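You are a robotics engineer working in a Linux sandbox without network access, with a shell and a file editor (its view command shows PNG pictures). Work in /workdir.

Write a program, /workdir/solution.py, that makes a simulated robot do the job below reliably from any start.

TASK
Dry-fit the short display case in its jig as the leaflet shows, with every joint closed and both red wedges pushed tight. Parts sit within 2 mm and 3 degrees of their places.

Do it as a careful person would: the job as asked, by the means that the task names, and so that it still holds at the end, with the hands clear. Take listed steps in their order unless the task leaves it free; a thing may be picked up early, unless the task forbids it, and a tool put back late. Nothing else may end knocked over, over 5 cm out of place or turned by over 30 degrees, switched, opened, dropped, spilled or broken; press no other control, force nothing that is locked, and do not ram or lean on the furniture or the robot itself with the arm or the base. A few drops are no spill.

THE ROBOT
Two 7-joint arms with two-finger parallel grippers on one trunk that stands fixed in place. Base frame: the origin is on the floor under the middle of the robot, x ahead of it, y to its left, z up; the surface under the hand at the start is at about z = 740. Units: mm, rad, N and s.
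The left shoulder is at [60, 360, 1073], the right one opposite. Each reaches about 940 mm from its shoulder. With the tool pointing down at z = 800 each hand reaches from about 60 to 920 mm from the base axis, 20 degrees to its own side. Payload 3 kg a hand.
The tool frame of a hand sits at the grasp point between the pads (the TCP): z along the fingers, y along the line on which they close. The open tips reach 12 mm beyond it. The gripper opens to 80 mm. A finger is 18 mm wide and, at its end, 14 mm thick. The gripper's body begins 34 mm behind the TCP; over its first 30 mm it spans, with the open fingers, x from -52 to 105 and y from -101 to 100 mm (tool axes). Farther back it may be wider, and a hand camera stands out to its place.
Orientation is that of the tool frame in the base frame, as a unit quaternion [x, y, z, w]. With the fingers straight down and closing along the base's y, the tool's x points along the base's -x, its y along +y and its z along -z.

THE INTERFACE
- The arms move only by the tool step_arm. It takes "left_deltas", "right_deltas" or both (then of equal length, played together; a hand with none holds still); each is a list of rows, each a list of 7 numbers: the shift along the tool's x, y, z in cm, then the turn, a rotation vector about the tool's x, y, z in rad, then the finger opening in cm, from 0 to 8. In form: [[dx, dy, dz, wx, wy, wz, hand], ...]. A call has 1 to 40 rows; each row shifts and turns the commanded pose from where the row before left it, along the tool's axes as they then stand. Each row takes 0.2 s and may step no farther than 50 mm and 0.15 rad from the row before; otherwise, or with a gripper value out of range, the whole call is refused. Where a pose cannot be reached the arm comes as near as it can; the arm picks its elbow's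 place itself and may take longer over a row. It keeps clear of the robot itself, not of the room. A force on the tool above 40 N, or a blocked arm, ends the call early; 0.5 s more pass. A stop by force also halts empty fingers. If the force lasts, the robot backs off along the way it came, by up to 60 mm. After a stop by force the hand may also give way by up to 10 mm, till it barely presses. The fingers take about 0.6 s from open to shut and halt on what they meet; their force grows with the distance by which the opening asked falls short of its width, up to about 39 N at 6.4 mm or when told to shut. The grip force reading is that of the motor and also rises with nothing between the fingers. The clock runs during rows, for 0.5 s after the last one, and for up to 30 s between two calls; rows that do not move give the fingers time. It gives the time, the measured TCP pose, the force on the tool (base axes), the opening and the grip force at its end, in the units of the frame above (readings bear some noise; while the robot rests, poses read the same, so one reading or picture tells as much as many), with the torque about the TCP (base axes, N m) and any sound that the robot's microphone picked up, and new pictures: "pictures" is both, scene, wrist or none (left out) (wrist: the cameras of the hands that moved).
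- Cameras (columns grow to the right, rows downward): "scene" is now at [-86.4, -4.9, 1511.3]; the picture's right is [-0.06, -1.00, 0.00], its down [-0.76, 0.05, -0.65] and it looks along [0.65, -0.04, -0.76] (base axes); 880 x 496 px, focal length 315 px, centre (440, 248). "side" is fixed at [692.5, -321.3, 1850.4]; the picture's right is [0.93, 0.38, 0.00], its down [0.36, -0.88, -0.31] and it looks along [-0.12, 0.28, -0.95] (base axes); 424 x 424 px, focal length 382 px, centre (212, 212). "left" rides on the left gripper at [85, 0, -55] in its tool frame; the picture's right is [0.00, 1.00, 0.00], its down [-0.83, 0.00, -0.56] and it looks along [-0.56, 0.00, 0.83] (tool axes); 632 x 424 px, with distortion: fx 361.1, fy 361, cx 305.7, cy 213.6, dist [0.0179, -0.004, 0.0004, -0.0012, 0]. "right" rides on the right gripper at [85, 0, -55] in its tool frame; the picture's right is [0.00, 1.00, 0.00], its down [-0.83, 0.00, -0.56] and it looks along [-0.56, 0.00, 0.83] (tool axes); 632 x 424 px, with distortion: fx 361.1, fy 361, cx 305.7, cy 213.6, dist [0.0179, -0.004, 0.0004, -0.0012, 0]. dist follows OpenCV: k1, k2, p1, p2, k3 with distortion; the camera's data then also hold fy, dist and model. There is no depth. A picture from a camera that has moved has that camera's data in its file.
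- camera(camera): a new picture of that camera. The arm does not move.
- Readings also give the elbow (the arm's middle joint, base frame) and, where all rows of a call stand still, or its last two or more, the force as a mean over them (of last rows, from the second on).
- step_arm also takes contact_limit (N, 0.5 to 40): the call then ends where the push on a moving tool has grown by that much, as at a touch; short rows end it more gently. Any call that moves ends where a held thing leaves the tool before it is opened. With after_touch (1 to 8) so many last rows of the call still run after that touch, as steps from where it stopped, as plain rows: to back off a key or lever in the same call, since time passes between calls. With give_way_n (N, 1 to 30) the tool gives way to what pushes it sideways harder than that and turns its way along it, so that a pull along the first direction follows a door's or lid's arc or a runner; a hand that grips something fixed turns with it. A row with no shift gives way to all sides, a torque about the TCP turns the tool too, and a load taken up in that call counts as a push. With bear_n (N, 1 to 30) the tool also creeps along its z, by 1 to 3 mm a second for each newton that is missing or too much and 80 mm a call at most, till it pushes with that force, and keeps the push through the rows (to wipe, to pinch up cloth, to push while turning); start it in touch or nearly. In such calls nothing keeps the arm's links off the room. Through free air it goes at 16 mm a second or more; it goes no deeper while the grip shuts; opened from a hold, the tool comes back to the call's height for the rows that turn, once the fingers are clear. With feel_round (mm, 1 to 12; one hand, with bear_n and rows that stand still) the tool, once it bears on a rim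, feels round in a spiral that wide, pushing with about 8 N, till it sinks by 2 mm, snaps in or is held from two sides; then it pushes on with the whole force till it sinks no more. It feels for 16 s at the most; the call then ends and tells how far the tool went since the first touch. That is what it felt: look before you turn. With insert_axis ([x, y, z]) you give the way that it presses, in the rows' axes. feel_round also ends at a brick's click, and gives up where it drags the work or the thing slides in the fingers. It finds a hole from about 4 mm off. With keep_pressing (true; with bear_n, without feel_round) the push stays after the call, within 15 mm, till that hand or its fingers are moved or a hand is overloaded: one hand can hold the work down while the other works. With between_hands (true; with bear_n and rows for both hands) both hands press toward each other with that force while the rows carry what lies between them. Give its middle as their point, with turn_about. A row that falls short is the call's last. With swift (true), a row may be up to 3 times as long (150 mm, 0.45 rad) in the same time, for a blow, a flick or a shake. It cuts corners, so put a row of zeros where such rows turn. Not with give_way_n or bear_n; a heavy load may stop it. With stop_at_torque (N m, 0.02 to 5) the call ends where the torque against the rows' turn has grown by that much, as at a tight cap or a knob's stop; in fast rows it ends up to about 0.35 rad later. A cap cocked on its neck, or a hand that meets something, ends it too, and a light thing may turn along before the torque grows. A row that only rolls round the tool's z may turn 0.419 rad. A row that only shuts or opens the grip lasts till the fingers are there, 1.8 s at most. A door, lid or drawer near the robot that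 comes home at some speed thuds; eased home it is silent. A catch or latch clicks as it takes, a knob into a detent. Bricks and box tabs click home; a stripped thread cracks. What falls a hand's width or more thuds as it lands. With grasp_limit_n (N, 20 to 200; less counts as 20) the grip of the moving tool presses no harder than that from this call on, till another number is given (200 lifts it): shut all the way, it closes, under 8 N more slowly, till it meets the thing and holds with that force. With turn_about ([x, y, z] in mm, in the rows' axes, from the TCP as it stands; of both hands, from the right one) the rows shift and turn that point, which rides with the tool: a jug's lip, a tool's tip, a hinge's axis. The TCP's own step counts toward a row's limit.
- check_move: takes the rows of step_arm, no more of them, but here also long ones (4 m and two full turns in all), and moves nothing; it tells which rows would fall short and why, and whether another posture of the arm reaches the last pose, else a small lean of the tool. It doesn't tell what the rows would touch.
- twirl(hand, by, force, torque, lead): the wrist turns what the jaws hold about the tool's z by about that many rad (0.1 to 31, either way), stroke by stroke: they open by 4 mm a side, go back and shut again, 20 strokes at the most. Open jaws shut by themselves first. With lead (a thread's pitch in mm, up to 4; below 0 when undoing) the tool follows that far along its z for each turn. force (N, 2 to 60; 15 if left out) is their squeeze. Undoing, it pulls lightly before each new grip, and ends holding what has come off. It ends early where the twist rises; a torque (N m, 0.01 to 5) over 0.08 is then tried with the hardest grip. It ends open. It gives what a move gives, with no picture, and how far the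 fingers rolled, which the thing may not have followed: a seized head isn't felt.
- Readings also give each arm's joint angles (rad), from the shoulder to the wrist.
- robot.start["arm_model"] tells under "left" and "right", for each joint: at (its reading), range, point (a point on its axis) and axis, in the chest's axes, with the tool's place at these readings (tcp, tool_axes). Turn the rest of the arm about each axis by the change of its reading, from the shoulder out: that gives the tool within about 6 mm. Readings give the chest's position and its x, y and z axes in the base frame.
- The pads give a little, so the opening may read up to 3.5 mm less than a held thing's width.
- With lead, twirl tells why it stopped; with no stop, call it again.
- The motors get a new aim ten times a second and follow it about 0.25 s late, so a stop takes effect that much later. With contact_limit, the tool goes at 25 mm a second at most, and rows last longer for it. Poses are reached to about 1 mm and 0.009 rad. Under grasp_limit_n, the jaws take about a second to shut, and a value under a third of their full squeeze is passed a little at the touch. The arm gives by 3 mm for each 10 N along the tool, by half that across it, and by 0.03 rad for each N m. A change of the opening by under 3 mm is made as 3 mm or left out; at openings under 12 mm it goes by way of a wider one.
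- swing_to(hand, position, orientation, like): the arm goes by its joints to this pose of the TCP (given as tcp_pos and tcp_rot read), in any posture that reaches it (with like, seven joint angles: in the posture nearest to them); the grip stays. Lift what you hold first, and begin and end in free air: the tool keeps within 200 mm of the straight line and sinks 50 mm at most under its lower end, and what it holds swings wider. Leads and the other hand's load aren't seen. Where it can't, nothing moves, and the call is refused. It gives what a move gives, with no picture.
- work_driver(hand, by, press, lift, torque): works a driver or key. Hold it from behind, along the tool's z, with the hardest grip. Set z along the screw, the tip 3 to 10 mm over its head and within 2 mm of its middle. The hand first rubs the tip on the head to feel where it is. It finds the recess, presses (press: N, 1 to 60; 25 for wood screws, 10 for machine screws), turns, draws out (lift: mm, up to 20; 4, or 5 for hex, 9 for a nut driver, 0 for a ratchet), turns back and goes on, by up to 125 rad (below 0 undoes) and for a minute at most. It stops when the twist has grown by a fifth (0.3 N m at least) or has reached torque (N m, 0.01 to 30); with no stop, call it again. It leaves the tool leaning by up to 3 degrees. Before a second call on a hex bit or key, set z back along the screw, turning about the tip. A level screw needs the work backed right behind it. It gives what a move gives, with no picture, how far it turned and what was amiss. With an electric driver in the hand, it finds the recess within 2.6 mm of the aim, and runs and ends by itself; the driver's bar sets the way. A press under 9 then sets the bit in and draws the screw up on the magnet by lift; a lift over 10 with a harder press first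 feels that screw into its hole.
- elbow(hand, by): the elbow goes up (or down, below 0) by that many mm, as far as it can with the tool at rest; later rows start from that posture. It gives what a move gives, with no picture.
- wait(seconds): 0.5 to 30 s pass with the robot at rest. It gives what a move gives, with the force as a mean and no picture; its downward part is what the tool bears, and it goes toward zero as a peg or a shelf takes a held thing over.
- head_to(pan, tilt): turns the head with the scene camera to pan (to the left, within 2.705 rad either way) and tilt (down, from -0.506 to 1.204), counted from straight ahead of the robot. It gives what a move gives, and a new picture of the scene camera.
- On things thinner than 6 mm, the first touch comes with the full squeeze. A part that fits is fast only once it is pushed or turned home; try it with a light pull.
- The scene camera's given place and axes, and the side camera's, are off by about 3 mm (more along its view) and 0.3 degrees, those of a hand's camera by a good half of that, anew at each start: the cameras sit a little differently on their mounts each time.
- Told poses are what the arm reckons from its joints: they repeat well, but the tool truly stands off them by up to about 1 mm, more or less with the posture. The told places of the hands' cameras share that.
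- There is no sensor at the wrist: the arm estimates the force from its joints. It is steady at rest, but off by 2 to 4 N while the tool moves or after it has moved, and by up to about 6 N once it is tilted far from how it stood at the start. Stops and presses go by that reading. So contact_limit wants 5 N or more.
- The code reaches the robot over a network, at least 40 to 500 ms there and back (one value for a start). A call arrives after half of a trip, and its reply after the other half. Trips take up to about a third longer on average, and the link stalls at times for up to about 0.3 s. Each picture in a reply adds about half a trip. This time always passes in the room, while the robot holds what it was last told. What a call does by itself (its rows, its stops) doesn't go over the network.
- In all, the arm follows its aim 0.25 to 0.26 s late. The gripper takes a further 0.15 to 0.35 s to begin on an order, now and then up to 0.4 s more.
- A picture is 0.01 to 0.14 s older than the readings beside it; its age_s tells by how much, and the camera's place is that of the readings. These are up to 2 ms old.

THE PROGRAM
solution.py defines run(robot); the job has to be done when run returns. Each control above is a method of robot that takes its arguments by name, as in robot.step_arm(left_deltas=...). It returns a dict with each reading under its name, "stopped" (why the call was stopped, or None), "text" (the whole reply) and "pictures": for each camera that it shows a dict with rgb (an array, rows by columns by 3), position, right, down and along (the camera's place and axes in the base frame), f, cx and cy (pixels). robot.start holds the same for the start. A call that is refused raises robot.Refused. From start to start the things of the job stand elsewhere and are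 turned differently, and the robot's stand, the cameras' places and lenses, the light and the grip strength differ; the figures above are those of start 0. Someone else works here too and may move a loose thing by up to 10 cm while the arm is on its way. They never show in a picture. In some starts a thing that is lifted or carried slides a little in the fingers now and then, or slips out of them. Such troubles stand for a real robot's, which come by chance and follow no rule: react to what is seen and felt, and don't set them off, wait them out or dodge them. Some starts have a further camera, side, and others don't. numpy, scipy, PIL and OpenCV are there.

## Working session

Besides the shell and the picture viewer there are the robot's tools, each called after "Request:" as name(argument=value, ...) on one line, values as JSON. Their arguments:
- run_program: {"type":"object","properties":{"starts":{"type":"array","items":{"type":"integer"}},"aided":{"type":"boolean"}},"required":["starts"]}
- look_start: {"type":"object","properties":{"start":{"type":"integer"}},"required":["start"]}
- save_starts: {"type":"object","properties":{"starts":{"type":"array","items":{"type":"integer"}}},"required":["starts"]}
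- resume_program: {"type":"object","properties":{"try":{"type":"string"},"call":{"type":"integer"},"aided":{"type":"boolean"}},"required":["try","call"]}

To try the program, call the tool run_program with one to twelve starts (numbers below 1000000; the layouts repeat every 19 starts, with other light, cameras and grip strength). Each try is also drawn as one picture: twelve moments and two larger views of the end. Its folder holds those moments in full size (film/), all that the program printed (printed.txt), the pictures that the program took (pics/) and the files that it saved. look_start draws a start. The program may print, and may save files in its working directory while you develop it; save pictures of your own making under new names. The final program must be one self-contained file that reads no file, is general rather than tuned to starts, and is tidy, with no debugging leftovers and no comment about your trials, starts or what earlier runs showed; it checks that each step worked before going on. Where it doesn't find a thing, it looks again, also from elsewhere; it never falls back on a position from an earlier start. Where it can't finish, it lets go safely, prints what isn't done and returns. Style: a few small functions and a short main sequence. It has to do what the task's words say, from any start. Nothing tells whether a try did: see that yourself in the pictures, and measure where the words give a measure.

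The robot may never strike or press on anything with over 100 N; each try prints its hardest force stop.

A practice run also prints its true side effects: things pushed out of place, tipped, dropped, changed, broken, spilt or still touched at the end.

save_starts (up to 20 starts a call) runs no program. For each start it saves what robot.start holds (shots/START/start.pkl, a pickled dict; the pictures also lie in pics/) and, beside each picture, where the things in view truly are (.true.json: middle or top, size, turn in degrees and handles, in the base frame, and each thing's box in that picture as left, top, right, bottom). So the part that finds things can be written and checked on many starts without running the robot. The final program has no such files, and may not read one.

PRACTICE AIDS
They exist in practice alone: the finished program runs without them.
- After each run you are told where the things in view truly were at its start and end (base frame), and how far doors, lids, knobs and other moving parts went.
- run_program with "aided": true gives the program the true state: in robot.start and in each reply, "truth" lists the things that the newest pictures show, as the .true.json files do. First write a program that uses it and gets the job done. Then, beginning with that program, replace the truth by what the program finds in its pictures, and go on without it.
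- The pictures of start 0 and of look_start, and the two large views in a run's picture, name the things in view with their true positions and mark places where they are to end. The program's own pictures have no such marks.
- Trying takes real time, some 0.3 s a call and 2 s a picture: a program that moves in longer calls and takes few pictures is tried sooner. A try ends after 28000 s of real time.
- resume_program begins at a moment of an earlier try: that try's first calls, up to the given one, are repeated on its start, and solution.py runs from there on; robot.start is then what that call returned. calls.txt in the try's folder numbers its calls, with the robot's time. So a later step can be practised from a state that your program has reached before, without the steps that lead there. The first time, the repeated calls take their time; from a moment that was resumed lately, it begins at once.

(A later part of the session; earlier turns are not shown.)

```bash
cd /workdir && cat src/d_hand.py src/e_plan.py
```

```text
# ---------------------------------------------------------------- the hands

DOWN = np.diag([-1.0, 1.0, -1.0, 1.0])
TIP = 12.5


def tool_pose(x, y, z, yaw=0.0, pitch=0.0):
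    """Fingers down; with yaw 0 the camera is on the robot's side, and pitch makes it look steeper."""
    return pose(x, y, z, yaw, pitch) @ DOWN


def raised(at, height):
    return pose(z=height) @ at


@lru_cache(None)
def gripper(opening):
    """The gripper's body and fingers in the tool frame."""
    return Shape([box(-52, 105, -101, 101, -110, -34), *finger_solids(opening)], 5)


class Hand:
    def __init__(self, robot, name):
        self.robot, self.name = robot, name
        self.side = 1 if name == "left" else -1
        self.shoulder = np.add(robot.start["chest position"], robot.start["arm_model"][name]["point"][0])
        self.drift, self.lag = np.eye(4), np.zeros(3)
        self.opening = 80.0
        self.read(robot.start)
        self.aim = self.told.copy()
        self.mount = Mount(inv(self.told) @ camera_pose(robot.start["pictures"][name]))

    def read(self, reply):
        turn = Rotation.from_quat(reply[self.name + "_tcp_rot"]).as_rotvec()
        self.told = from_twist(np.r_[reply[self.name + "_tcp_pos"], turn])
        self.width = reply[self.name + "_gripper_width"]
        self.force = np.array(reply[self.name + "_wrist_force"])
        self.reply = reply

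    def where(self):
        """The tool's pose, with the drift between the arm's reckoning and the jig taken out."""
        return inv(self.drift) @ self.told

    def bearing(self, at):
        return np.arctan2(*(at[:3, 3] - self.shoulder)[1::-1])

    def roll(self, at):
        """How far the wrist's last joint is from the middle of its range with the tool at this pose."""
        return wrap(yaw_of(at) - self.bearing(at) + self.side * np.pi / 4)

    def spare(self, at):
        """How much farther the arm could stretch with the tool at this pose."""
        flange = at[:3, 3] - 207 * at[:3, 2] - self.shoulder
        along = flange @ at[:3, 2]
        return 719 - np.hypot(norm(flange - along * at[:3, 2]) - 88, along)

    def drawn_in(self, at):
        """This pose, or one nearer to the shoulder if it is hard to reach."""
        while self.spare(at) < 12:
            at = pose(*(self.shoulder - at[:3, 3])[:2] * 0.01) @ at
        return at

    def path(self, start, goal, step):
        """Poses that lead from one to another, with the wrist rolling the way that its range allows."""
        turn = self.roll(goal) + self.bearing(goal) - self.roll(start) - self.bearing(start)
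        tilt = to_twist(inv(pose(yaw=turn) @ start) @ goal)[3:]
        shift = goal[:3, 3] - start[:3, 3]
        count = int(np.ceil(max(norm(shift) / step, (abs(turn) + norm(tilt)) / min(0.14, step / 60), 1)))
        for share in np.arange(1, count + 1) / count:
            at = pose(yaw=share * turn) @ start @ from_twist(np.r_[0, 0, 0, share * tilt])
            at[:3, 3] = start[:3, 3] + share * shift
            yield at

    def row(self, at):
        """The row that takes the aim to this pose, in the whole tenths of a mm that the robot keeps."""
        twist = to_twist(inv(self.aim) @ at)
        twist = np.r_[twist[:3].round(1), twist[3:].round(4)]
        self.aim = self.aim @ from_twist(twist)
        return [*map(float, (twist * [0.1, 0.1, 0.1, 1, 1, 1]).round(4)), self.opening / 10]

    def move(self, *goals, step=35.0, rest=0, **options):
        """Go through these poses; tells whether the arm got there without a stop."""
        rows = [self.row(at) for goal in goals for at in self.path(self.aim, pose(*self.lag) @ self.drift @ goal, step)]
        rows += [[0.0] * 6 + [self.opening / 10]] * rest
        for first in range(0, len(rows), 40):
            self.read(self.robot.step_arm(**{self.name + "_deltas": rows[first:first + 40]}, **options))
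            if self.reply["stopped"] or "out of reach" in self.reply["text"]:
                log("  STOP", self.reply["stopped"] or self.reply["text"][:300])
                self.aim = self.told.copy()
                if "left the tool" in self.reply["text"]:
                    raise Slipped(f"a part slipped out of the {self.name} hand")
                return False
        return True

    def go(self, *goals, step=35.0):
        """A move through free air, after which the aim is drawn toward what the arm tells."""
        self.lag = np.zeros(3)
        if not self.move(*goals, step=step, rest=1):
            raise Trouble(f"the {self.name} arm stopped on its way: {self.reply['stopped'] or 'out of reach'}")
        self.aim = self.aim @ from_twist(0.25 * to_twist(inv(self.aim) @ self.told))

    def steer(self, goals, axes):
        """Slide through poses; after each, aim ahead by what friction holds the tool back along these axes."""
        for goal in goals:
            if not self.move(goal, step=2, rest=1, contact_limit=15):
                return False
            log("    steer", (self.where() - goal)[:3, 3], self.force)
            self.lag = (self.lag + 0.7 * (goal - self.where())[:3, 3] * axes).clip(-2, 2)
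        return True

    def grip(self, opening):
        self.opening = float(opening)
        self.move(rest=3)

    def look(self):
        reply = self.robot.camera(camera=self.name)
        view = View(reply["pictures"][self.name], self.mount, self.width, self.told[:3, 3])
        view.pose = inv(self.drift) @ view.told
        return view

# ---------------------------------------------------------------- choosing a grasp

# Width across the pads; the pads' line in the part's frame; and the choices of height, of place along
# the part, of pitch in the pads and of tipping the part as they close.
Grip = namedtuple("Grip", "width line heights offsets pitches tips")
LEANS = np.radians([0, -10, 10, -20, 20])
TIPS = np.radians([0, -6, 6, -12, 12, -17, 17, -22, 22])
GRIPS = {
    "side": Grip(16, pose(), (43, 50), (0, -36, 36, -72, 72), LEANS, TIPS),
    "end": Grip(16, pose(), (43, 50), (0, -30, 30), LEANS, TIPS),
    "board": Grip(47.6, pose(), (14,), (-60, 60), (0,), (0,)),
    "wedge": Grip(38, pose(y=2.8, yaw=-0.07), (23, 29), (0, -18, 18), np.r_[LEANS, -0.55, 0.55], TIPS),
    "divider": Grip(5.8, pose(), (34,), (0, -20, 20, -40, 40), LEANS, (0,)),
}

EASY, DEAR, HOPELESS = 45, 70, 1000

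# The tool's pose in a part's frame as it is held and as it is picked, and the openings before and after.
Way = namedtuple("Way", "hold pick opening release cost")
Grasp = namedtuple("Grasp", "hand part way goals cost")


@lru_cache(None)
def holds(kind):
    """The ways to hold a part between the pads."""
    grip, ways = GRIPS[kind], []
    for height, offset, pitch, tip, turn in product(*grip[2:], (0, np.pi)):
        hold = grip.line @ tool_pose(offset, 0, height, turn, pitch)
        pick = grip.line @ pose(z=abs(tip) * grip.width / 2, roll=tip) @ inv(grip.line) @ hold
        opening = round(grip.width + 10 + 2 * abs(tip) * height)
        cost = height - grip.heights[0] + 0.4 * abs(offset) + 100 * abs(pitch) + 120 * abs(tip)
        for flip in (0, np.pi) if kind in REVERSIBLE else (0,):
            ways.append(Way(pose(yaw=flip) @ hold, pick, opening, round(grip.width + 8), cost))
    return ways


@lru_cache(None)
def touches(kind, offset=0):
    """The ways to press the fingertips on a flat part; spread along its length they turn it best."""
    ways = []
    for turn, pitch in product(np.radians(range(0, 360, 30)), (0, -0.25, 0.25, -0.5, 0.5)):
        height = SHAPES[kind].high[2] + TIP * np.cos(pitch) + 8 * abs(np.sin(pitch))
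        touch = GRIPS[kind].line @ tool_pose(offset, 0, height, turn, pitch)
        opening = 12 + round(12 * np.sin(turn) ** 2)
        ways.append(Way(touch, touch, opening, opening, 30 * abs(np.cos(turn)) + 100 * abs(pitch)))
    return ways


def gap(shape, at, bodies, least=10.0):
    """The distance between a shape at this pose and the bodies, where it is under the least one given."""
    points = apply(at, shape.points)
    low, high = points.min(0) - least, points.max(0) + least
    for body in bodies:
        solids = body.solids()
        if (solids.min((0, 1)) < high).all() and (solids.max((0, 1)) > low).all():
            least = min(least, clearance(points, solids).min(),
                        clearance(apply(inv(at) @ body.pose, body.shape.points[::5]), shape.solids).min())
    return least


def strain(hand, at, spare):
    """A cost for working near the arm's limits, and an endless one beyond them."""
    left, roll = hand.spare(at) - spare, np.degrees(abs(hand.roll(at)))
    return np.inf if left < 0 or roll > 155 else max(30 - left, 0) + max(roll - 100, 0) / 3


def can_pick(part, way, others):
    """Whether the gripper has room round a part."""
    shape, at = gripper(way.opening), part.pose @ way.pick
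    return (clearance(apply(inv(way.hold), part.shape.points), shape.solids[:1]).min() > 2
            and apply(at, shape.points)[:, 2].min() > TABLE + 1.5 and gap(shape, at, others) > 2)


def plan(hands, parts, ways, goals, bodies, dearest=HOPELESS):
    """The cheapest grasp that brings one of the parts through these poses, if there is any."""
    options = []
    for hand, part, way in product(hands, parts, [way for way in ways if way.cost < dearest]):
        cost = way.cost + strain(hand, part.pose @ way.pick, 6)
        if cost < dearest and goals:
            cost += max(strain(hand, goal @ way.hold, 14) for goal in goals)
            cost += 3 * abs(yaw_of(goals[-1] @ way.hold)) + 0.01 * norm((part.pose - goals[0])[:2, 3])
        if cost < dearest:
            options.append(Grasp(hand, part, way, goals, cost))
    for grasp in sorted(options, key=lambda grasp: grasp.cost):
        others = [body for body in bodies if body is not grasp.part]
        if can_pick(grasp.part, grasp.way, others) and all(
                gap(gripper(grasp.way.release), goal @ grasp.way.hold, others) > 0.5 for goal in goals):
            return grasp
    return None


def between(start, goal, count):
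    """Evenly spaced poses on the level way from one pose to another."""
    turn = wrap(yaw_of(goal) - yaw_of(start))
    return [pose(*start[:3, 3] + share * (goal - start)[:3, 3], yaw_of(start) + share * turn)
            for share in np.arange(1, count + 1) / count]


def spots(part, others, area):
    """Free places for a part within an area of the table, those that need the least change first."""
    changes = product((0, 20, 45, 80, 130, 190, 260, 340), np.radians(range(0, 360, 30)), (0, -0.5, 0.5, -1.2, 1.2, -1.8, 1.8))
    for reach, way, turn in sorted(changes, key=lambda change: change[0] + 60 * abs(change[2])):
        at = pose(*part.pose[:2, 3] + [reach * np.cos(way), reach * np.sin(way)], TABLE, yaw_of(part.pose) + turn)
        corners = apply(at, box(*np.c_[part.shape.low, part.shape.high].ravel()))[:4, :2]
        if (reach or not way) and all(cv2.pointPolygonTest(area, tuple(corner), False) > 0 for corner in corners):
            if gap(part.shape, at, others) > 8:
                yield at


def price(grasp):
    return grasp.cost if grasp else HOPELESS


def removal(hands, part, suits, bodies, area):
    """A grasp that lifts or drags a part to the nearest free place that suits."""
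    others = [body for body in bodies if body is not part]
    standing = [body for body in others if not body.foreseen]
    lifts = [way for way in holds(part.kind)
             if min(strain(hand, part.pose @ way.pick, 6) for hand in hands) < np.inf and can_pick(part, way, standing)]
    dearest = price(plan(hands, [part], lifts, [], standing)) + 25
    for spot in spots(part, others, area) if lifts or part.kind == "wedge" else ():
        if suits(Body(part.kind, spot), others):
            track = between(part.pose, spot, 6)
            grasps = [plan(hands, [part], lifts, [spot], standing, dearest)]
            if part.kind == "wedge" and all(gap(part.shape, at, standing) > 2 for at in track):
                grasps.append(plan(hands, [part], touches("wedge"), track, standing))
            if any(grasps):
                return min(grasps, key=price)
    return None


def rearrangement(hands, wanted, goals, bodies, area):
    """The easiest move of a loose part that helps to fetch one of the wanted parts: of itself or of one in its way."""
    ways, standing = holds(wanted[0].kind), [body for body in bodies if not body.foreseen]

    def handy(moved, others):
        return plan(hands, [moved], ways, goals, [body for body in others if not body.foreseen], EASY)

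    def aside(moved, others):
        return (gap(moved.shape, moved.pose, wanted, 110) >= 110
                and plan(hands, [moved], holds(moved.kind), [], others, EASY))

    lift = price(plan(hands, wanted, ways, [], standing))
    moves = [removal(hands, part, handy, bodies, area) for part in wanted if part.kind not in REVERSIBLE]
    for part in standing if lift > EASY else ():
        if part.kind in ("side", "end", "wedge") and not part.fitted and gap(part.shape, part.pose, wanted, 110) < 110:
            if part not in wanted and price(plan(hands, wanted, ways, [], [body for body in standing if body is not part])) < lift - 15:
                moves.append(removal(hands, part, aside, bodies, area))
    return min(moves, key=price, default=None)
```

```bash
cd /workdir && cat src/f_bench.py src/g_steps.py src/x_dev.py
```

```text
# ---------------------------------------------------------------- the bench

CARRY = 865.0


class Bench:
    """The two hands and all that is known of the things on the table."""

    def __init__(self, robot):
        self.hands = [Hand(robot, "left"), Hand(robot, "right")]
        self.busy = list(self.hands)
        self.jig = self.leaflet = None
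        self.parts = []
        self.racks = []

    def bodies(self):
        return [self.jig, self.leaflet] + self.parts

    def loose(self, kind):
        return [part for part in self.parts if part.kind == kind and not part.fitted]

    def fitted(self, kind=None):
        return sorted((part for part in self.parts if part.fitted and kind in (None, part.kind)), key=lambda part: part.fitted)

    def at(self, *place, **turn):
        """A pose given in the jig's frame."""
        return self.jig.pose @ pose(*place, **turn)

    def in_jig(self, part):
        return inv(self.jig.pose) @ part.pose

    def travel(self, hand, goal):
        """Bring the tool to a pose over the tops of the things, with the other hand out of the way."""
        for other in self.busy:
            if other is not hand:
                other.go(*self.way(other, tool_pose(380, other.side * 520, 1080)), step=48)
        self.busy = [hand]
        hand.go(*self.way(hand, goal))

    def way(self, hand, goal):
        start = inv(hand.drift) @ hand.aim
        high = [hand.drawn_in(raised(at, max(CARRY - at[2, 3], 0))) for at in (start, goal)]
        if self.leaflet is None or norm(to_twist(inv(start) @ goal) * [1, 1, 0, 300, 300, 300]) < 60:
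            return [*high, goal]
        limit = self.leaflet.pose[0, 3] - 150
        back = [pose(min(limit + max(at[2, 3] - CARRY, 0) / 2 - at[0, 3], 0)) @ at for at in high]
        return [high[0], *back, high[1], goal]

    def photograph(self, hand, poses):
        views = []
        hand.drift = np.eye(4)
        for at in poses:
            self.travel(hand, hand.drawn_in(at))
            views.append(hand.look())
        return views

    def scan(self, height):
        """Pictures of the whole table."""
        views = []
        for hand, lanes in zip(self.hands, ((100, 350, 600), (20, -190, -420))):
            hand.opening = 80.0
            taken = self.photograph(hand, [tool_pose(480, y, height, 0, 0.35) for y in lanes[::-1]]
                                    + [tool_pose(680, y, height, 0, 0.1) for y in lanes])
            hand.mount.grey = np.median(np.concatenate([view.image[view.free][::7] for view in taken]), 0)
            views += taken
        return views

    def find_jig(self, views):
        """Find the jig and the leaflet, and set the cameras right on the jig; gives the views taken for it."""
        found = find(views, "jig", 1, [])
        if not found:
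            raise Trouble("the jig was not found")
        self.jig, close = found[0], []
        self.leaflet = find_leaflet(views, self.jig)
        for hand in self.hands[::-1]:
            close += self.photograph(hand, [self.jig.pose @ tool_pose(*place) for place in (
                (-10, 0, 210, -hand.side * QUARTER, 0.35), (-70, 0, 150, 0, 0), (-10, 0, 210, 0, 0.55))])
        calibrate(views + close, self.jig)
        return close

    def survey(self, height=1060):
        """Find all the parts that are not fitted yet."""
        views = self.scan(height)
        if self.jig is None:
            views += self.find_jig(views)
        self.parts = self.fitted()
        for kind in GRIPS:
            missing = LOOKS[kind].count - len(self.fitted(kind))
            self.parts += find(views, kind, missing, self.bodies()) if missing else []
        log("found", [(p.kind[0], round(p.score, 2)) for p in self.parts if not p.fitted and p.score < 0.85], len(self.parts), [p.margin for p in self.loose("side") + self.loose("end")])
        self.racks += [copy(part) for part in self.loose("board") + self.loose("divider")]

    def anchor(self, hand, parts=()):
        """Look at the jig to take out the arm's drift and to measure these parts in it; gives the view."""
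        view = hand.look()
        self.measure([view], parts)
        hand.drift = view.told @ inv(view.pose)
        log("anchor", tw(inv(view.told) @ view.pose))
        return view

    def measure(self, views, parts):
        slack = {**{part: spread(3, 0.5, 0.005, 0.02) for part in parts},
                 **{view: spread(0.5, 0.5, 0.0008, 0.0008) for view in views}}
        fit(views, [self.jig] + self.fitted(), self.bodies(), slack, (7, 5, 4, 3, 2, 2))
        for part in parts:
            if part.kind in ("board", "wedge"):
                was, results = part.pose, []
                for shift in (0, -4, -8, 4):
                    part.pose = was @ pose(shift)
                    fit(views, [part], self.bodies(), {part: slack[part]}, (6, 4, 2))
                    results.append((support(matches(views, part, self.bodies())), part.pose))
                part.pose = max(results, key=lambda result: result[0])[1]
        for part in parts:
            log("  measured", part.kind, show(self.in_jig(part)), round(support(matches(views, part, self.bodies())), 2))

    def inspect(self, hand, parts):
        """Measure where these fitted parts are now."""
        hand.opening = 80.0
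        y = np.mean([self.in_jig(part)[1, 3] for part in parts]).clip(-100, 100)
        self.measure(self.photograph(hand, [self.jig.pose @ tool_pose(10, y + shift, 200, 0, 0.45) for shift in (-55, 55)]), parts)


def pick(bench, grasp):
    """Look at the part once more, grip it and lift it; tells whether it is in the hand."""
    hand, part, was = grasp.hand, grasp.part, grasp.part.pose
    hand.opening = 80.0
    views = bench.photograph(hand, [raised(was @ grasp.pick @ pose(20), 105)])
    score = support(refit(views, part, [body for body in bench.bodies() if body is not part]))
    log("pick", hand.name, part.kind, show(part.pose), round(score, 2), "moved", tw(inv(was) @ part.pose), "cost", round(grasp.cost))
    if score < 0.6:
        return False
    at = part.pose @ grasp.pick
    hand.opening = grasp.opening
    hand.go(raised(at, 90), raised(at, 60), step=10)
    if hand.move(at, step=5, rest=1, contact_limit=8):
        hand.grip(0)
        log("  gripped", hand.width, hand.force, tw(inv(at) @ hand.told))
        if abs(hand.width - GRIPS[part.kind].width) < 0.12 * GRIPS[part.kind].width + 1.5:
            missed = from_twist(to_twist(inv(hand.told) @ at) * [1, 0, 1, 0, 1, 0])
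            part.stood = part.pose
            part.hand, part.pose = hand, missed @ inv(grasp.hold)
            if grasp.turned:
                part.pose = part.pose @ pose(yaw=np.pi)
            hand.go(raised(at, 25), step=8)
            return True
        hand.grip(grasp.opening)
    log("  pick failed", hand.reply["text"][:200])
    hand.go(raised(at, 60))
    return False


def fetch(bench, kind, goals):
    """Pick up a loose part that can be brought through these poses, and hold it over the first."""
    for _ in range(6):
        grasp = plan(bench.hands, bench.loose(kind), goals, bench.bodies())
        if kind == "side":
            grasp = max(filter(None, [plan(bench.hands, [part], goals, bench.bodies()) for part in bench.loose(kind)]), key=lambda grasp: grasp.cost, default=None)
        if grasp is None:
            raise Trouble("no grasp")
        hand, part = grasp.hand, grasp.part
        try:
            if pick(bench, grasp):
                bench.travel(hand, pose(z=TABLE + 76 - goals[0][2, 3]) @ goals[0] @ inv(part.pose))
                gauge(bench.anchor(hand), part)
                return part
            bench.survey()
        except Slipped:
            log("SLIPPED", kind, show(held_at(part)), "stood", show(part.stood), hand.width)
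            far = norm((held_at(part) - part.stood)[:2, 3])
            part.hand, part.pose = None, part.stood
            hand.grip(grasp.opening)
            hand.go(raised(hand.where(), 40))
            if far > 10:
                bench.survey()
    raise Trouble(f"no {kind} could be picked up")


def held_at(part):
    return part.hand.where() @ part.pose


def lead(part, *goals, **options):
    """Move a held part through these poses; gives how far it ends from the last, in the base's axes."""
    ok = part.hand.move(*[goal @ inv(part.pose) for goal in goals], rest=1, **options)
    log("  lead", ok, (held_at(part) - goals[-1])[:3, 3], tw(inv(goals[-1]) @ held_at(part)).split(" ", 3)[3], part.hand.force)
    return (held_at(part) - goals[-1])[:3, 3]


def steer(part, goals, axes):
    return part.hand.steer([goal @ inv(part.pose) for goal in goals], axes)


def gauge(view, part):
    """Measure how a part sits in the hand; where it is not found as it was, it has slid."""
    was = part.pose
    kept = [pose(0, y) for y in (-1.2, 0, 1.2)], [0.6, 1, 0.5, 0.005, 0.003, 0.006]
    slid = [pose(x, 0, z, pitch=pitch) for x, z, pitch in product((-4, 0, 4), (0, 4), (-0.06, 0, 0.06))], [4, 1, 4, 0.005, 0.06, 0.006]
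    for starts, slack in (kept, slid):
        results = []
        for start in starts:
            part.pose = start @ was
            fit([view], [part], [part], {part: np.array(slack)}, (8, 6, 5, 4, 3, 2, 2))
            results.append((support(matches([view], part, [part])), part.pose))
        score, part.pose = max(results, key=lambda result: result[0])
        log("  gauge", round(score, 2), tw(part.pose @ inv(was)), show(part.pose))
        if score > 0.75:
            return
    part.pose = was


def set_down(part, at):
    """Lower a held part till it stands at this pose, and correct its height in the hand by that touch."""
    lead(part, raised(at, 4), step=5, contact_limit=8)
    high = lead(part, raised(at, -2.5), step=1.5, contact_limit=12)[2] - 2.5
    if abs(high) > 2.5:
        raise Trouble(f"the {part.kind} did not come down where it should")
    part.pose = inv(part.hand.where()) @ raised(held_at(part), -high)


def let_go(part, order=[3]):
    order[0] += 1
    hand = part.hand
    part.pose, part.hand, part.fitted = held_at(part), None, order[0]
    hand.grip(GRIPS[part.kind].width + 8)
    hand.go(raised(hand.where(), 35), step=10)


def shove(bench, hand, part, goals, axes, offset=0.0):
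    """Press the fingertips on a flat part, drag it through these poses, and measure where it ends."""
    touch = min((tool_pose(offset, 0, part.shape.high[2] + TIP, turn) for turn in (-QUARTER, QUARTER)),
                key=lambda touch: abs(hand.roll(part.pose @ touch)))
    hand.opening = 24.0
    bench.travel(hand, raised(part.pose @ touch, 70))
    bench.anchor(hand, [part])
    hand.go(raised(part.pose @ touch, 30), raised(part.pose @ touch, 5), step=10)
    hand.move(raised(part.pose @ touch, -2), step=2, contact_limit=15)
    hand.steer([raised(at @ touch, -2) for at in goals], axes)
    part.pose = bench.at(*(inv(bench.jig.pose) @ hand.where() @ inv(touch))[:2, 3], bench.in_jig(part)[2, 3], yaw_of(inv(bench.jig.pose) @ goals[-1]))
    hand.go(raised(hand.where(), 6), raised(hand.where(), 70), step=10)
    bench.anchor(hand, [part])

# ---------------------------------------------------------------- the leaflet's steps

SIDEWAYS, FREELY = np.array([0, 1, 0]), np.zeros(3)


def far_side(bench):
    start = bench.at(69.5, -3, 0, -QUARTER)
    part = fetch(bench, "side", [start])
    hand = part.hand
    set_down(part, start)
    steer(part, [bench.at(x, -1.2, -0.3, -QUARTER) for x in (71, 74)], SIDEWAYS)
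    let_go(part)
    bench.inspect(hand, [part])


def slide_in(bench, part, x, ys, yaw, axes):
    """Slide a held part forward into its joints, which end at x; ys are the lines to try."""
    for y in ys:
        steer(part, [bench.at(x - back, y, -0.8, yaw) for back in (26, 22, 18)], axes)
        if lead(part, bench.at(x - 12, y, -0.8, yaw), step=1, contact_limit=12)[0] > -2:
            if lead(part, bench.at(x + 2, y, -0.8, yaw), step=1.5, contact_limit=20)[0] > -3.5:
                return
    raise Trouble(f"the {part.kind} does not go into its joint")


def left_end(bench):
    start = bench.at(-27, 150.5, 0)
    part = fetch(bench, "end", [start])
    hand = part.hand
    set_down(part, start)
    slide_in(bench, part, 0.5, (153.3, 152.6, 153.8), 0, FREELY)
    let_go(part)
    push(bench, hand, 0.0, bench.jig.pose @ tool_pose(68, -182, 28), 14, 12)
    bench.inspect(hand, bench.fitted())


def board(bench):
    count = len(bench.fitted("board"))
    y = bench.in_jig(bench.fitted("side")[0])[1, 3] + 119.5 - 47.8 * count
    back = -34 if count == 0 else -23
    start = bench.at(back, y - 1.5, 6)
    part = fetch(bench, "board", [start])
    hand = part.hand
    set_down(part, start)
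    let_go(part)
    log("  goal y", y)
    shove(bench, hand, part, [bench.at(x, y, 6) for x in (-17, -12, -7.5, -2.5, 2.5)], SIDEWAYS, 12)


def right_end(bench):
    y = bench.in_jig(bench.fitted("side")[0])[1, 3] - 153.2
    start = bench.at(-27, y - 1, 0, np.pi)
    part = fetch(bench, "end", [start])
    hand = part.hand
    set_down(part, start)
    slide_in(bench, part, 0.5, y + np.array([0, 0.7, -0.7]), np.pi, SIDEWAYS)
    let_go(part)
    bench.inspect(hand, bench.fitted("end") + bench.fitted("side"))


def near_side(bench):
    tips = [apply(bench.in_jig(end), np.array([[-72, 0, 0], [72, 0, 0]])) for end in bench.fitted("end")]
    y = np.mean([tip[tip[:, 0].argmin(), 1] for tip in tips])
    start = bench.at(-97, y, 0, QUARTER)
    part = fetch(bench, "side", [start])
    hand = part.hand
    set_down(part, start)
    slide_in(bench, part, -71.5, y + np.array([0, 0.7, -0.7]), QUARTER, SIDEWAYS)
    let_go(part)
    bench.inspect(hand, bench.fitted("side") + bench.fitted("end"))


def push(bench, hand, opening, start, length, force):
    """Bring the tool down to a pose and push to the left from there, till it meets this force."""
    hand.opening = opening
    bench.travel(hand, raised(start, 80))
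    bench.anchor(hand)
    hand.go(raised(start, 45))
    if not hand.move(start, step=5, contact_limit=8):
        raise Trouble("the fingers met something")
    met = not hand.move(bench.at(0, length) @ inv(bench.jig.pose) @ start, step=1, contact_limit=force)
    log("  push", met, (hand.where() - start)[:3, 3], hand.force)
    hand.go(pose(y=-4) @ hand.where(), raised(pose(y=-4) @ hand.where(), 70), step=10)
    return met


def close_ends(bench):
    hand = bench.hands[1]
    push(bench, hand, 80.0, bench.jig.pose @ tool_pose(0, -126, 29), 14, 20)
    bench.inspect(hand, bench.fitted("side") + bench.fitted("end"))


def wedge(bench):
    block, lane = ((110, 12), (-90, -172))[len(bench.fitted("wedge"))]
    start = bench.at(-136, lane, 0, -QUARTER)
    part = fetch(bench, "wedge", [start])
    hand = part.hand
    set_down(part, start)
    let_go(part)
    x = bench.in_jig(bench.fitted("side")[1])[0, 3] - 8 - 20.9
    shove(bench, hand, part, [bench.at(x + 0.5, lane, 0, -QUARTER), bench.at(x, block - 8, 0, -QUARTER)], FREELY)
    push(bench, hand, 0.0, bench.in_jig(part)[1, 3] and bench.jig.pose @ tool_pose(x + 2, bench.in_jig(part)[1, 3] - 59, 21), 32, 28)
    part.pose = bench.at(x, (inv(bench.jig.pose) @ hand.where())[1, 3] + 58, 0, -QUARTER)
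    bench.inspect(hand, [part] + bench.fitted("side") + bench.fitted("end"))


def divider(bench):
    slot = HOUSINGS[len(bench.fitted("divider"))]
    far, near = [apply(side.pose, np.array([side.pose[1, 0] * -slot, -4.8, 52])) for side in bench.fitted("side")]
    rim = pose(*(far + near)[:2] / 2, bench.jig.pose[2, 3] + 52, np.arctan2(*(far - near)[1::-1]))
    home = raised(rim, -40)

    def tilted(angle, y, z):
        return rim @ pose(0, y, z, roll=-angle) @ pose(0, -2.87)

    part = fetch(bench, "divider", [home])
    hand = part.hand
    hand.go(raised(tilted(0.2, 0, 0), 10) @ inv(part.pose), step=10)
    lead(part, tilted(0.2, 0, -4), step=2, contact_limit=15)
    lead(part, tilted(0.2, 4, -4.5), step=1.5, contact_limit=20)
    lead(part, tilted(0.1, 3.7, -6), tilted(0, 3.1, -8), step=1.5, contact_limit=20)
    lead(part, raised(home, 4), step=4, contact_limit=15)
    lead(part, raised(home, -3), step=1.5, contact_limit=15)
    let_go(part)


STEPS = [Bench.survey, far_side, left_end] + [board] * 6 + [right_end, near_side, close_ends, wedge, wedge] + [divider] * 7

import os, pickle, time
np.set_printoptions(precision=2, suppress=True, linewidth=170)
def show(p): return f'({p[0,3]:.2f},{p[1,3]:.2f},{p[2,3]:.2f} yaw {np.degrees(yaw_of(p)):.2f} tilt {np.degrees(p[2,0]):.2f},{np.degrees(p[2,1]):.2f})'
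def tw(m): return '[' + ' '.join(f'{v:.2f}' for v in to_twist(m) * [1, 1, 1, 57.3, 57.3, 57.3]) + ']'
CALLS = [0]
def log(*a):
    with open('log.txt', 'a') as f: print(f'c{CALLS[0]}', *a, file=f)

class Counting:
    def __init__(self, robot): self._r = robot; self.start = robot.start
    def __getattr__(self, name):
        def call(**k):
            CALLS[0] += 1
            return getattr(self._r, name)(**k)
        return call

LOOKS_TAKEN = []
_look = Hand.look
def look(self):
    view = _look(self)
    LOOKS_TAKEN.append(dict(call=CALLS[0], hand=self.name, place=self.told[:3, 3].copy(), opening=self.width, pose=view.pose.copy(),
                            bodies=[(b.kind, b.pose, b.fitted, b.hand and b.hand.name) for b in BENCH[0].bodies() if b], mount=(self.mount.told, self.mount.pose, self.mount.grey)))
    pickle.dump(LOOKS_TAKEN, open('looks.pkl', 'wb'))
    return view
Hand.look = look
BENCH = [None]

def dump(bench, k):
    state = dict(calls=CALLS[0], step=k, jig=bench.jig.pose, leaflet=bench.leaflet.pose, busy=[h.name for h in bench.busy],
                 parts=[(p.kind, p.pose, p.fitted) for p in bench.parts], racks=[(p.kind, p.pose) for p in bench.racks],
                 hands=[dict(aim=h.aim, told=h.told, drift=h.drift, opening=h.opening, width=h.width, mt=h.mount.told, mp=h.mount.pose, grey=h.mount.grey) for h in bench.hands])
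    pickle.dump(state, open(f'state{k}.pkl', 'wb'))
    log(f'== state {k} saved')

def restore(robot, file):
    state = pickle.load(open(file, 'rb'))
    robot.start = pickle.load(open('/workdir/shots/0/start.pkl', 'rb'))
    bench = Bench(robot)
    bench.jig, bench.leaflet = Body('jig', state['jig']), Body('leaflet', state['leaflet'])
    for kind, at, fitted in state['parts']:
        bench.parts.append(Body(kind, at)); bench.parts[-1].fitted = fitted
    bench.racks = [Body(*r) for r in state['racks']]
    bench.busy = [h for h in bench.hands if h.name in state['busy']]
    for h, s in zip(bench.hands, state['hands']):
        h.aim, h.told, h.drift, h.opening, h.width = s['aim'], s['told'], s['drift'], s['opening'], s['width']
        h.mount.told, h.mount.pose, h.mount.grey = s['mt'], s['mp'], s['grey']
    CALLS[0] = state['calls']
    return bench, state['step']

def run(robot):
    robot = Counting(robot)
    bench, first = restore(robot, RESUME) if RESUME else (Bench(robot), 0)
    BENCH[0] = bench
    for k, step in list(enumerate(STEPS))[first:LAST]:
        t = time.time()
        log('==', k, step.__name__)
        try:
            step(bench)
        except Trouble as trouble:
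            log('TROUBLE', trouble); print('TROUBLE', k, trouble); return
        log('took', round(time.time() - t), 's real, t =', max(h.reply['t'] for h in bench.hands))
        dump(bench, k + 1)
```

```bash
cd /workdir && cat src/b_vision.py src/c_find.py
```

```text
# ---------------------------------------------------------------- pictures

def camera_pose(picture):
    axes = np.column_stack([picture["right"], picture["down"], picture["along"]])
    return from_twist(np.r_[picture["position"], Rotation.from_matrix(axes).as_rotvec()])


def finger_solids(opening):
    """Both fingers in the tool frame."""
    half = opening / 2
    return np.array([solid * [1, side, 1] for side in (-1, 1) for solid in (
        box(-9.5, 9.5, half, half + 14.5, -8, 12),
        prism([(half + 1, -8), (half + 16, -5), (half + 28, -36), (half + 1, -36)], -11, 11, (2, 0, 1)))])


class Mount:
    """The pose of a hand's camera in the tool frame, as told and as found, and how it renders grey."""

    def __init__(self, told):
        self.told, self.pose = told, told.copy()
        self.grey = None


class View:
    """One picture of a hand's camera, with the pose that the tool had."""

    def __init__(self, picture, mount, opening, place):
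        self.told = camera_pose(picture) @ inv(mount.told)
        self.told[:3, 3] = place
        self.pose = self.told.copy()
        self.mount = mount
        self.lens = np.array([[picture["f"], 0, picture["cx"]], [0, picture.get("fy", picture["f"]), picture["cy"]],
                              [0, 0, 1]])
        rgb = np.asarray(picture["rgb"], np.float32)
        source = cv2.initUndistortRectifyMap(self.lens, np.array(picture.get("dist", [0.0] * 5)), None, self.lens,
                                             rgb.shape[1::-1], cv2.CV_32FC1)
        self.image = cv2.remap(cv2.GaussianBlur(rgb, (0, 0), 0.6), *source, cv2.INTER_CUBIC)
        self.free = self.clear_of_fingers(opening)

    def camera(self):
        return self.pose @ self.mount.pose

    def project(self, points):
        """Pixels of points given in the camera's frame."""
        return points[..., :2] / np.maximum(points[..., 2:], 1) * self.lens.diagonal()[:2] + self.lens[:2, 2]

    def clear_of_fingers(self, opening):
        covered = (self.image.max(-1) <= 0).astype(np.uint8)
        for solid in apply(inv(self.mount.pose), finger_solids(opening)):
            cv2.fillConvexPoly(covered, cv2.convexHull(self.project(solid).round().astype(np.int32)), 1)
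        covered[[0, -1]] = covered[:, [0, -1]] = 1
        return cv2.dilate(covered, np.ones((9, 9), np.uint8)) == 0

    def shows(self, pixels):
        column, row = np.clip(pixels.round(), 0, np.array(self.free.shape[::-1]) - 1).astype(int).T
        return self.free[row, column]

    @staticmethod
    def sample(pixels, image):
        flat = pixels.reshape(len(pixels), -1, 2).astype(np.float32)
        values = cv2.remap(image, flat, None, cv2.INTER_CUBIC, borderMode=cv2.BORDER_REPLICATE)
        return values.reshape(*pixels.shape[:-1], -1)

    def placed(self, body):
        """The pose of a body in the camera's frame."""
        return inv(self.mount.pose if body.hand else self.camera()) @ body.pose

    def visible(self, body, bodies):
        """The numbers of a body's edge points that the picture shows; fewer of them where it is far."""
        local = apply(self.placed(body), body.shape.points)
        stride = (local[:, 2] / 60).round().clip(1, 4)
        seen = np.flatnonzero((np.arange(len(local)) % stride == 0) & (local[:, 2] > 20)
                              & self.shows(self.project(local)))
        for other in bodies:
            solids = apply(self.placed(other), other.shape.solids)
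            outline, pixels = self.project(solids.reshape(-1, 3)), self.project(local[seen])
            behind = ((pixels > outline.min(0)) & (pixels < outline.max(0))).all(1) | (solids[..., 2].min() < 20)
            if behind.any():
                behind[behind] = hidden(local[seen[behind]], np.zeros(3), solids)
                seen = seen[~behind]
        return seen

    def edges(self, body, seen, reach):
        """For the seen edge points: the way across them, how far off the picture's edge is, and how strong.

        The offset counts in pixels, or in steps of 0.45 mm where the body is so near that these are longer.
        """
        at = self.placed(body)
        points = apply(at, body.shape.points[seen])
        pixels = self.project(points)
        along = self.project(points + body.shape.directions[seen] @ at[:3, :3].T) - pixels
        along /= np.maximum(norm(along, axis=1, keepdims=True), 1e-6)
        across = along[:, ::-1] * [1, -1] * np.maximum(0.45 * self.lens[0, 0] / points[:, 2:], 1)
        steps = np.arange(-reach - 1, reach + 1.01, 0.5)
        strips = (pixels[:, None, None] + steps[:, None, None] * across[:, None, None]
                  + np.arange(-2, 3)[:, None] * along[:, None, None])
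        profile = np.log(self.sample(strips, self.image).mean(2).clip(0) + 25)
        slope = norm(profile[:, 2:] - profile[:, :-2], axis=-1)
        before, here, after = slope[:, :-2], slope[:, 1:-1], slope[:, 2:]
        merit = ((here >= before) & (here >= after)) * np.minimum(here, 0.15)
        best = np.arange(len(points)), (merit * np.exp(-0.5 * (steps[2:-2] / reach) ** 2)).argmax(1)
        bend = np.minimum(before[best] - 2 * here[best] + after[best], -1e-6)
        offset = steps[2:-2][best[1]] + np.clip(0.25 * (before[best] - after[best]) / bend, -0.25, 0.25)
        return across / (across ** 2).sum(1, keepdims=True).clip(1), offset, merit[best] / 0.15


def edge_terms(view, body, seen, reach):
    """Weighted pixel errors of a body's edges, and how they change with each pose they rest on."""
    across, offset, strength = view.edges(body, seen, reach)
    weight = np.sqrt(0.5 * strength * (strength > 0.3) / (1 + (3 * offset / reach) ** 2) ** 2)
    local = apply(view.placed(body), body.shape.points[seen])
    depth = local[:, 2:]
    pull = np.c_[across, -(across * local[:, :2]).sum(1, keepdims=True) / depth] * view.lens[0, 0] / depth
    chain = {body: (inv(view.placed(body)), 1), view.mount: (np.eye(4), -1)}
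    if not body.hand:
        chain[view] = (view.mount.pose, -1)
    slopes = {}
    for owner, (frame, sign) in chain.items():
        force = pull @ frame[:3, :3].T
        slopes[owner] = sign * weight[:, None] * np.c_[force, np.cross(apply(frame, local), force)]
    return weight * offset, slopes


def fit(views, used, bodies, slack, reaches):
    """Move the poses named in slack (with their spreads) till the used bodies lie on the edges seen."""
    owners = list(slack)
    first = [owner.pose.copy() for owner in owners]
    firmness = 1 / np.concatenate([slack[owner] for owner in owners]) ** 2
    for stage, reach in enumerate(reaches):
        if stage % 3 == 0:
            pairs = [(view, body, view.visible(body, bodies)) for view in views for body in used]
        moved = np.concatenate([to_twist(inv(at) @ owner.pose) for at, owner in zip(first, owners)])
        normal, right = np.diag(firmness), -firmness * moved
        for view, body, seen in pairs:
            if len(seen) > 3:
                errors, slopes = edge_terms(view, body, seen, reach)
                rows = np.hstack([slopes.get(owner, np.zeros((len(errors), 6))) for owner in owners])
                normal, right = normal + rows.T @ rows, right + rows.T @ errors
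        for owner, step in zip(owners, np.linalg.solve(normal, right).reshape(-1, 6)):
            owner.pose = owner.pose @ from_twist(step)


def spread(xy, z, tilt, yaw):
    return np.array([xy, xy, z, tilt, tilt, yaw])


def matches(views, body, bodies):
    """For each edge point of a body that a view should show: whether it does."""
    hits = [np.zeros(0, bool)]
    for view in views:
        seen = view.visible(body, bodies)
        if len(seen):
            _, offset, strength = view.edges(body, seen, 2)
            hits.append((abs(offset) < 1) & (strength > 0.3))
    return np.concatenate(hits)


def support(hits):
    return hits.mean() if len(hits) > 15 else 0.0

# ---------------------------------------------------------------- finding things

TABLE = 740.0
NEAR_RIGHT, FAR_LEFT = (280, -650), (1080, 850)
CELL = 2.0

# A tint is red over green, green over blue and brightness, against the table's grey, with their leeways.
CHERRY = (0.47, 0.38, 0.13), (0.13, 0.15, 0.45)
WALNUT = (0.30, 0.19, -0.37), (0.13, 0.14, 0.45)
MAPLE = (0.09, 0.17, 0.65), (0.13, 0.17, 0.3)
RED = (0.96, 0.29, -0.26), (0.3, 0.25, 0.6)
GREY = (0.05, 0.10, 0.25), (0.12, 0.14, 0.6)
WHITE = (0.02, 0.03, 0.65), (0.12, 0.14, 0.42)

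# The face looked for: its tint and size, and its height over the table and over the thing's origin.
Look = namedtuple("Look", "count tint size level top")
LOOKS = {
    "jig": Look(1, GREY, (116, 282), 18, 6),
    "side": Look(2, CHERRY, (320, 16), 52, 52),
    "end": Look(2, CHERRY, (160, 16), 52, 52),
    "board": Look(6, WALNUT, (139, 47), 21.2, 5.2),
    "wedge": Look(2, RED, (80, 40), 24, 24),
    "divider": Look(7, MAPLE, (139, 6), 49, 39.8),
}


def tinted(view, tint):
    """For each pixel, from 0 to 1: how well it has this tint."""
    red, green, blue = cv2.split(np.log(view.image.clip(2) / view.mount.grey))
    wanted, leeway = np.float32(tint)
    error = ((cv2.merge([red - green, green - blue, (red + green + blue) / 3]) - wanted) / leeway) ** 2
    return 1 / (1 + error.sum(-1) ** 2)


def tint_map(views, tint, corner, shape):
    """A map of a level plane, rows along x and columns along y: how well it has the tint in the views."""
    total, count = np.zeros((2, *shape), np.float32)
    for view in views:
        warp = view.lens @ (inv(view.camera()) @ pose(*corner))[:3, [1, 0, 3]] * [CELL, CELL, 1]
        like, shown = (cv2.warpPerspective(np.float32(layer), warp, shape[::-1], flags=cv2.WARP_INVERSE_MAP | 1)
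                       for layer in (tinted(view, tint), view.free))
        depth = np.add.outer(warp[2, 1] * np.arange(shape[0]), warp[2, 0] * np.arange(shape[1])) + warp[2, 2]
        weight = shown * (depth > 50) * (100 / depth.clip(50)) ** 3
        total += weight * like
        count += weight
    return total / np.maximum(count, 1e-9)


def template(size, yaw):
    """Weights that sum to one over a turned rectangle and to minus one over a rim round it."""
    half = np.ceil((norm(size) / 2 + 14) / CELL)
    x, y = np.mgrid[-half:half + 1, -half:half + 1] * CELL
    gap = np.maximum(abs(x * np.cos(yaw) + y * np.sin(yaw)) - size[0] / 2,
                     abs(y * np.cos(yaw) - x * np.sin(yaw)) - size[1] / 2)
    top, rim = gap < 0, (gap > 2) & (gap < 12)
    return np.float32(top / top.sum() - rim / rim.sum())


def candidates(views, look):
    """Poses at which such a thing seems to stand, the likeliest first."""
    corner = np.r_[NEAR_RIGHT, TABLE + look.level]
    like = tint_map(views, look.tint, corner, tuple(int(span / CELL) for span in np.subtract(FAR_LEFT, NEAR_RIGHT)))
    yaws = np.radians(np.arange(-90, 90, 3))
    scores = np.array([cv2.filter2D(like, -1, template(look.size, yaw), borderType=cv2.BORDER_CONSTANT)
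                       for yaw in yaws])
    best = scores.max(0)
    peaks = np.argwhere((best >= cv2.dilate(best, np.ones((15, 15)))) & (best > 0.2))
    for row, column in sorted(peaks, key=lambda peak: -best[tuple(peak)])[:look.count + 12]:
        yield pose(*corner + [CELL * row, CELL * column, -look.top], yaws[scores[:, row, column].argmax()])


def clearest(views, body, count):
    """The views that show the most of a body, in the most detail."""
    def worth(view):
        local = apply(view.placed(body), body.shape.points)
        return (view.shows(view.project(local)) / local[:, 2].clip(50) ** 2).sum()

    return sorted(views, key=worth, reverse=True)[:count]


def refit(views, body, others):
    """Fit a standing body to the views, from where it is thought to be; gives its matches."""
    loose = [copy(view) for view in views]
    slack = {body: spread(6, 0.7, 0.004, 0.1), **{view: spread(0.3, 0.3, 0.0005, 0.0005) for view in loose}}
    fit(loose, [body], others + [body], slack, (7, 5, 4, 3, 2, 2))
    return matches(loose, body, others + [body])


def settle(views, kind, at, others):
    """Fit a thing near this pose, whichever way round suits the views; gives it after its support."""
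    results = []
    for x, y in ((0, 0), (-5, 0), (5, 0), (0, -5), (0, 5), (-5, 5), (5, 5), (-5, -5), (5, -5)):
        for turn in (0,) if kind in REVERSIBLE else (0, np.pi):
            body = Body(kind, at @ pose(x, y, 0, turn) @ inv(GRIPS[kind].line) if kind == "wedge" else at @ pose(x, y, 0, turn))
            hits = refit(views, body, others)
            results.append(((hits - 0.5).sum(), support(hits), body))
        _, score, best = max(results, key=lambda result: result[0])
        if score > 0.9 or score < 0.3 or (score > 0.8 and len(results) >= 6):
            break
    best.margin = sorted([round(r[0]) for r in results if np.dot(r[2].pose[0, :2], best.pose[0, :2]) * k > 0])[-1] if 0 else [max([round(r[0]) for r in results if np.dot(r[2].pose[0, :2], best.pose[0, :2]) * k > 0] + [0]) for k in (1, -1)]
    return score, best


def overlap(body, other):
    """Whether a body's middle line runs through another body."""
    low, high = body.shape.low, body.shape.high
    core = (low + high) / 2 + np.outer([-0.3, 0, 0.3], (high - low) * [1, 0, 0])
    return clearance(apply(body.pose, core), other.solids()).min() < 1


def find(views, kind, count, known):
    """Up to so many things of a kind, the ones that the views bear out best, apart from the known bodies."""
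    found = []
    for at in candidates(views, LOOKS[kind]):
        guess, others = Body(kind, at), known + [body for _, body in found]
        if sum(score > 0.75 for score, _ in found) < count and not any(overlap(guess, other) for other in others):
            score, body = settle(clearest(views, guess, 4), kind, at, others)
            body.score = score
            if score > 0.5:
                found.append((score, body))
    return [body for _, body in sorted(found, key=lambda entry: -entry[0])[:count]]


def calibrate(views, jig):
    """Find how the cameras sit on the hands, and the jig's exact place, from many views of the jig."""
    jig.pose = pose(*jig.pose[:2, 3], TABLE + 12, yaw_of(jig.pose))
    slack = {jig: spread(5, 0.3, 0.0005, 0.03), **{view.mount: spread(2, 2, 0.004, 0.004) for view in views},
             **{view: spread(0.4, 0.4, 0.0007, 0.0007) for view in views}}
    fit(views, [jig], [jig], slack, (8, 6, 5, 4, 3, 2, 2, 2))


def find_leaflet(views, jig):
    """The leaflet's pose behind the jig: white inside its foot and flanks, and not white outside."""
    corners = SHAPES["leaflet"].solids[0]
    foot, up = (corners[0] + corners[4]) / 2, corners[3] - corners[0]
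    border = ([(0, y, 0.02, 0) for y in np.linspace(-200, 200, 15)]
              + [(rise, 210 * side, 0, -6 * side) for rise in np.linspace(0.05, 0.65, 10) for side in (-1, 1)])
    pairs = np.array([[foot + (rise + sign * rise_in) * up + [0, y + sign * y_in, 0] for sign in (1, -1)]
                      for rise, y, rise_in, y_in in border])
    trials = [jig.pose @ pose(x, y, TABLE - jig.pose[2, 3], yaw) for x in range(110, 400, 6)
              for y in range(-150, 151, 6) for yaw in np.radians(range(-12, 13, 3))]
    points = np.array([apply(trial, pairs) for trial in trials], np.float32)
    score = 0
    for view in views:
        pixels = view.project(apply(np.float32(inv(view.camera())), points))
        white = view.sample(pixels, np.where(view.free, tinted(view, WHITE), np.nan))
        score += np.nansum(white[:, :, 0, 0] - white[:, :, 1, 0], 1)
    return Body("leaflet", trials[np.argmax(score)])
```

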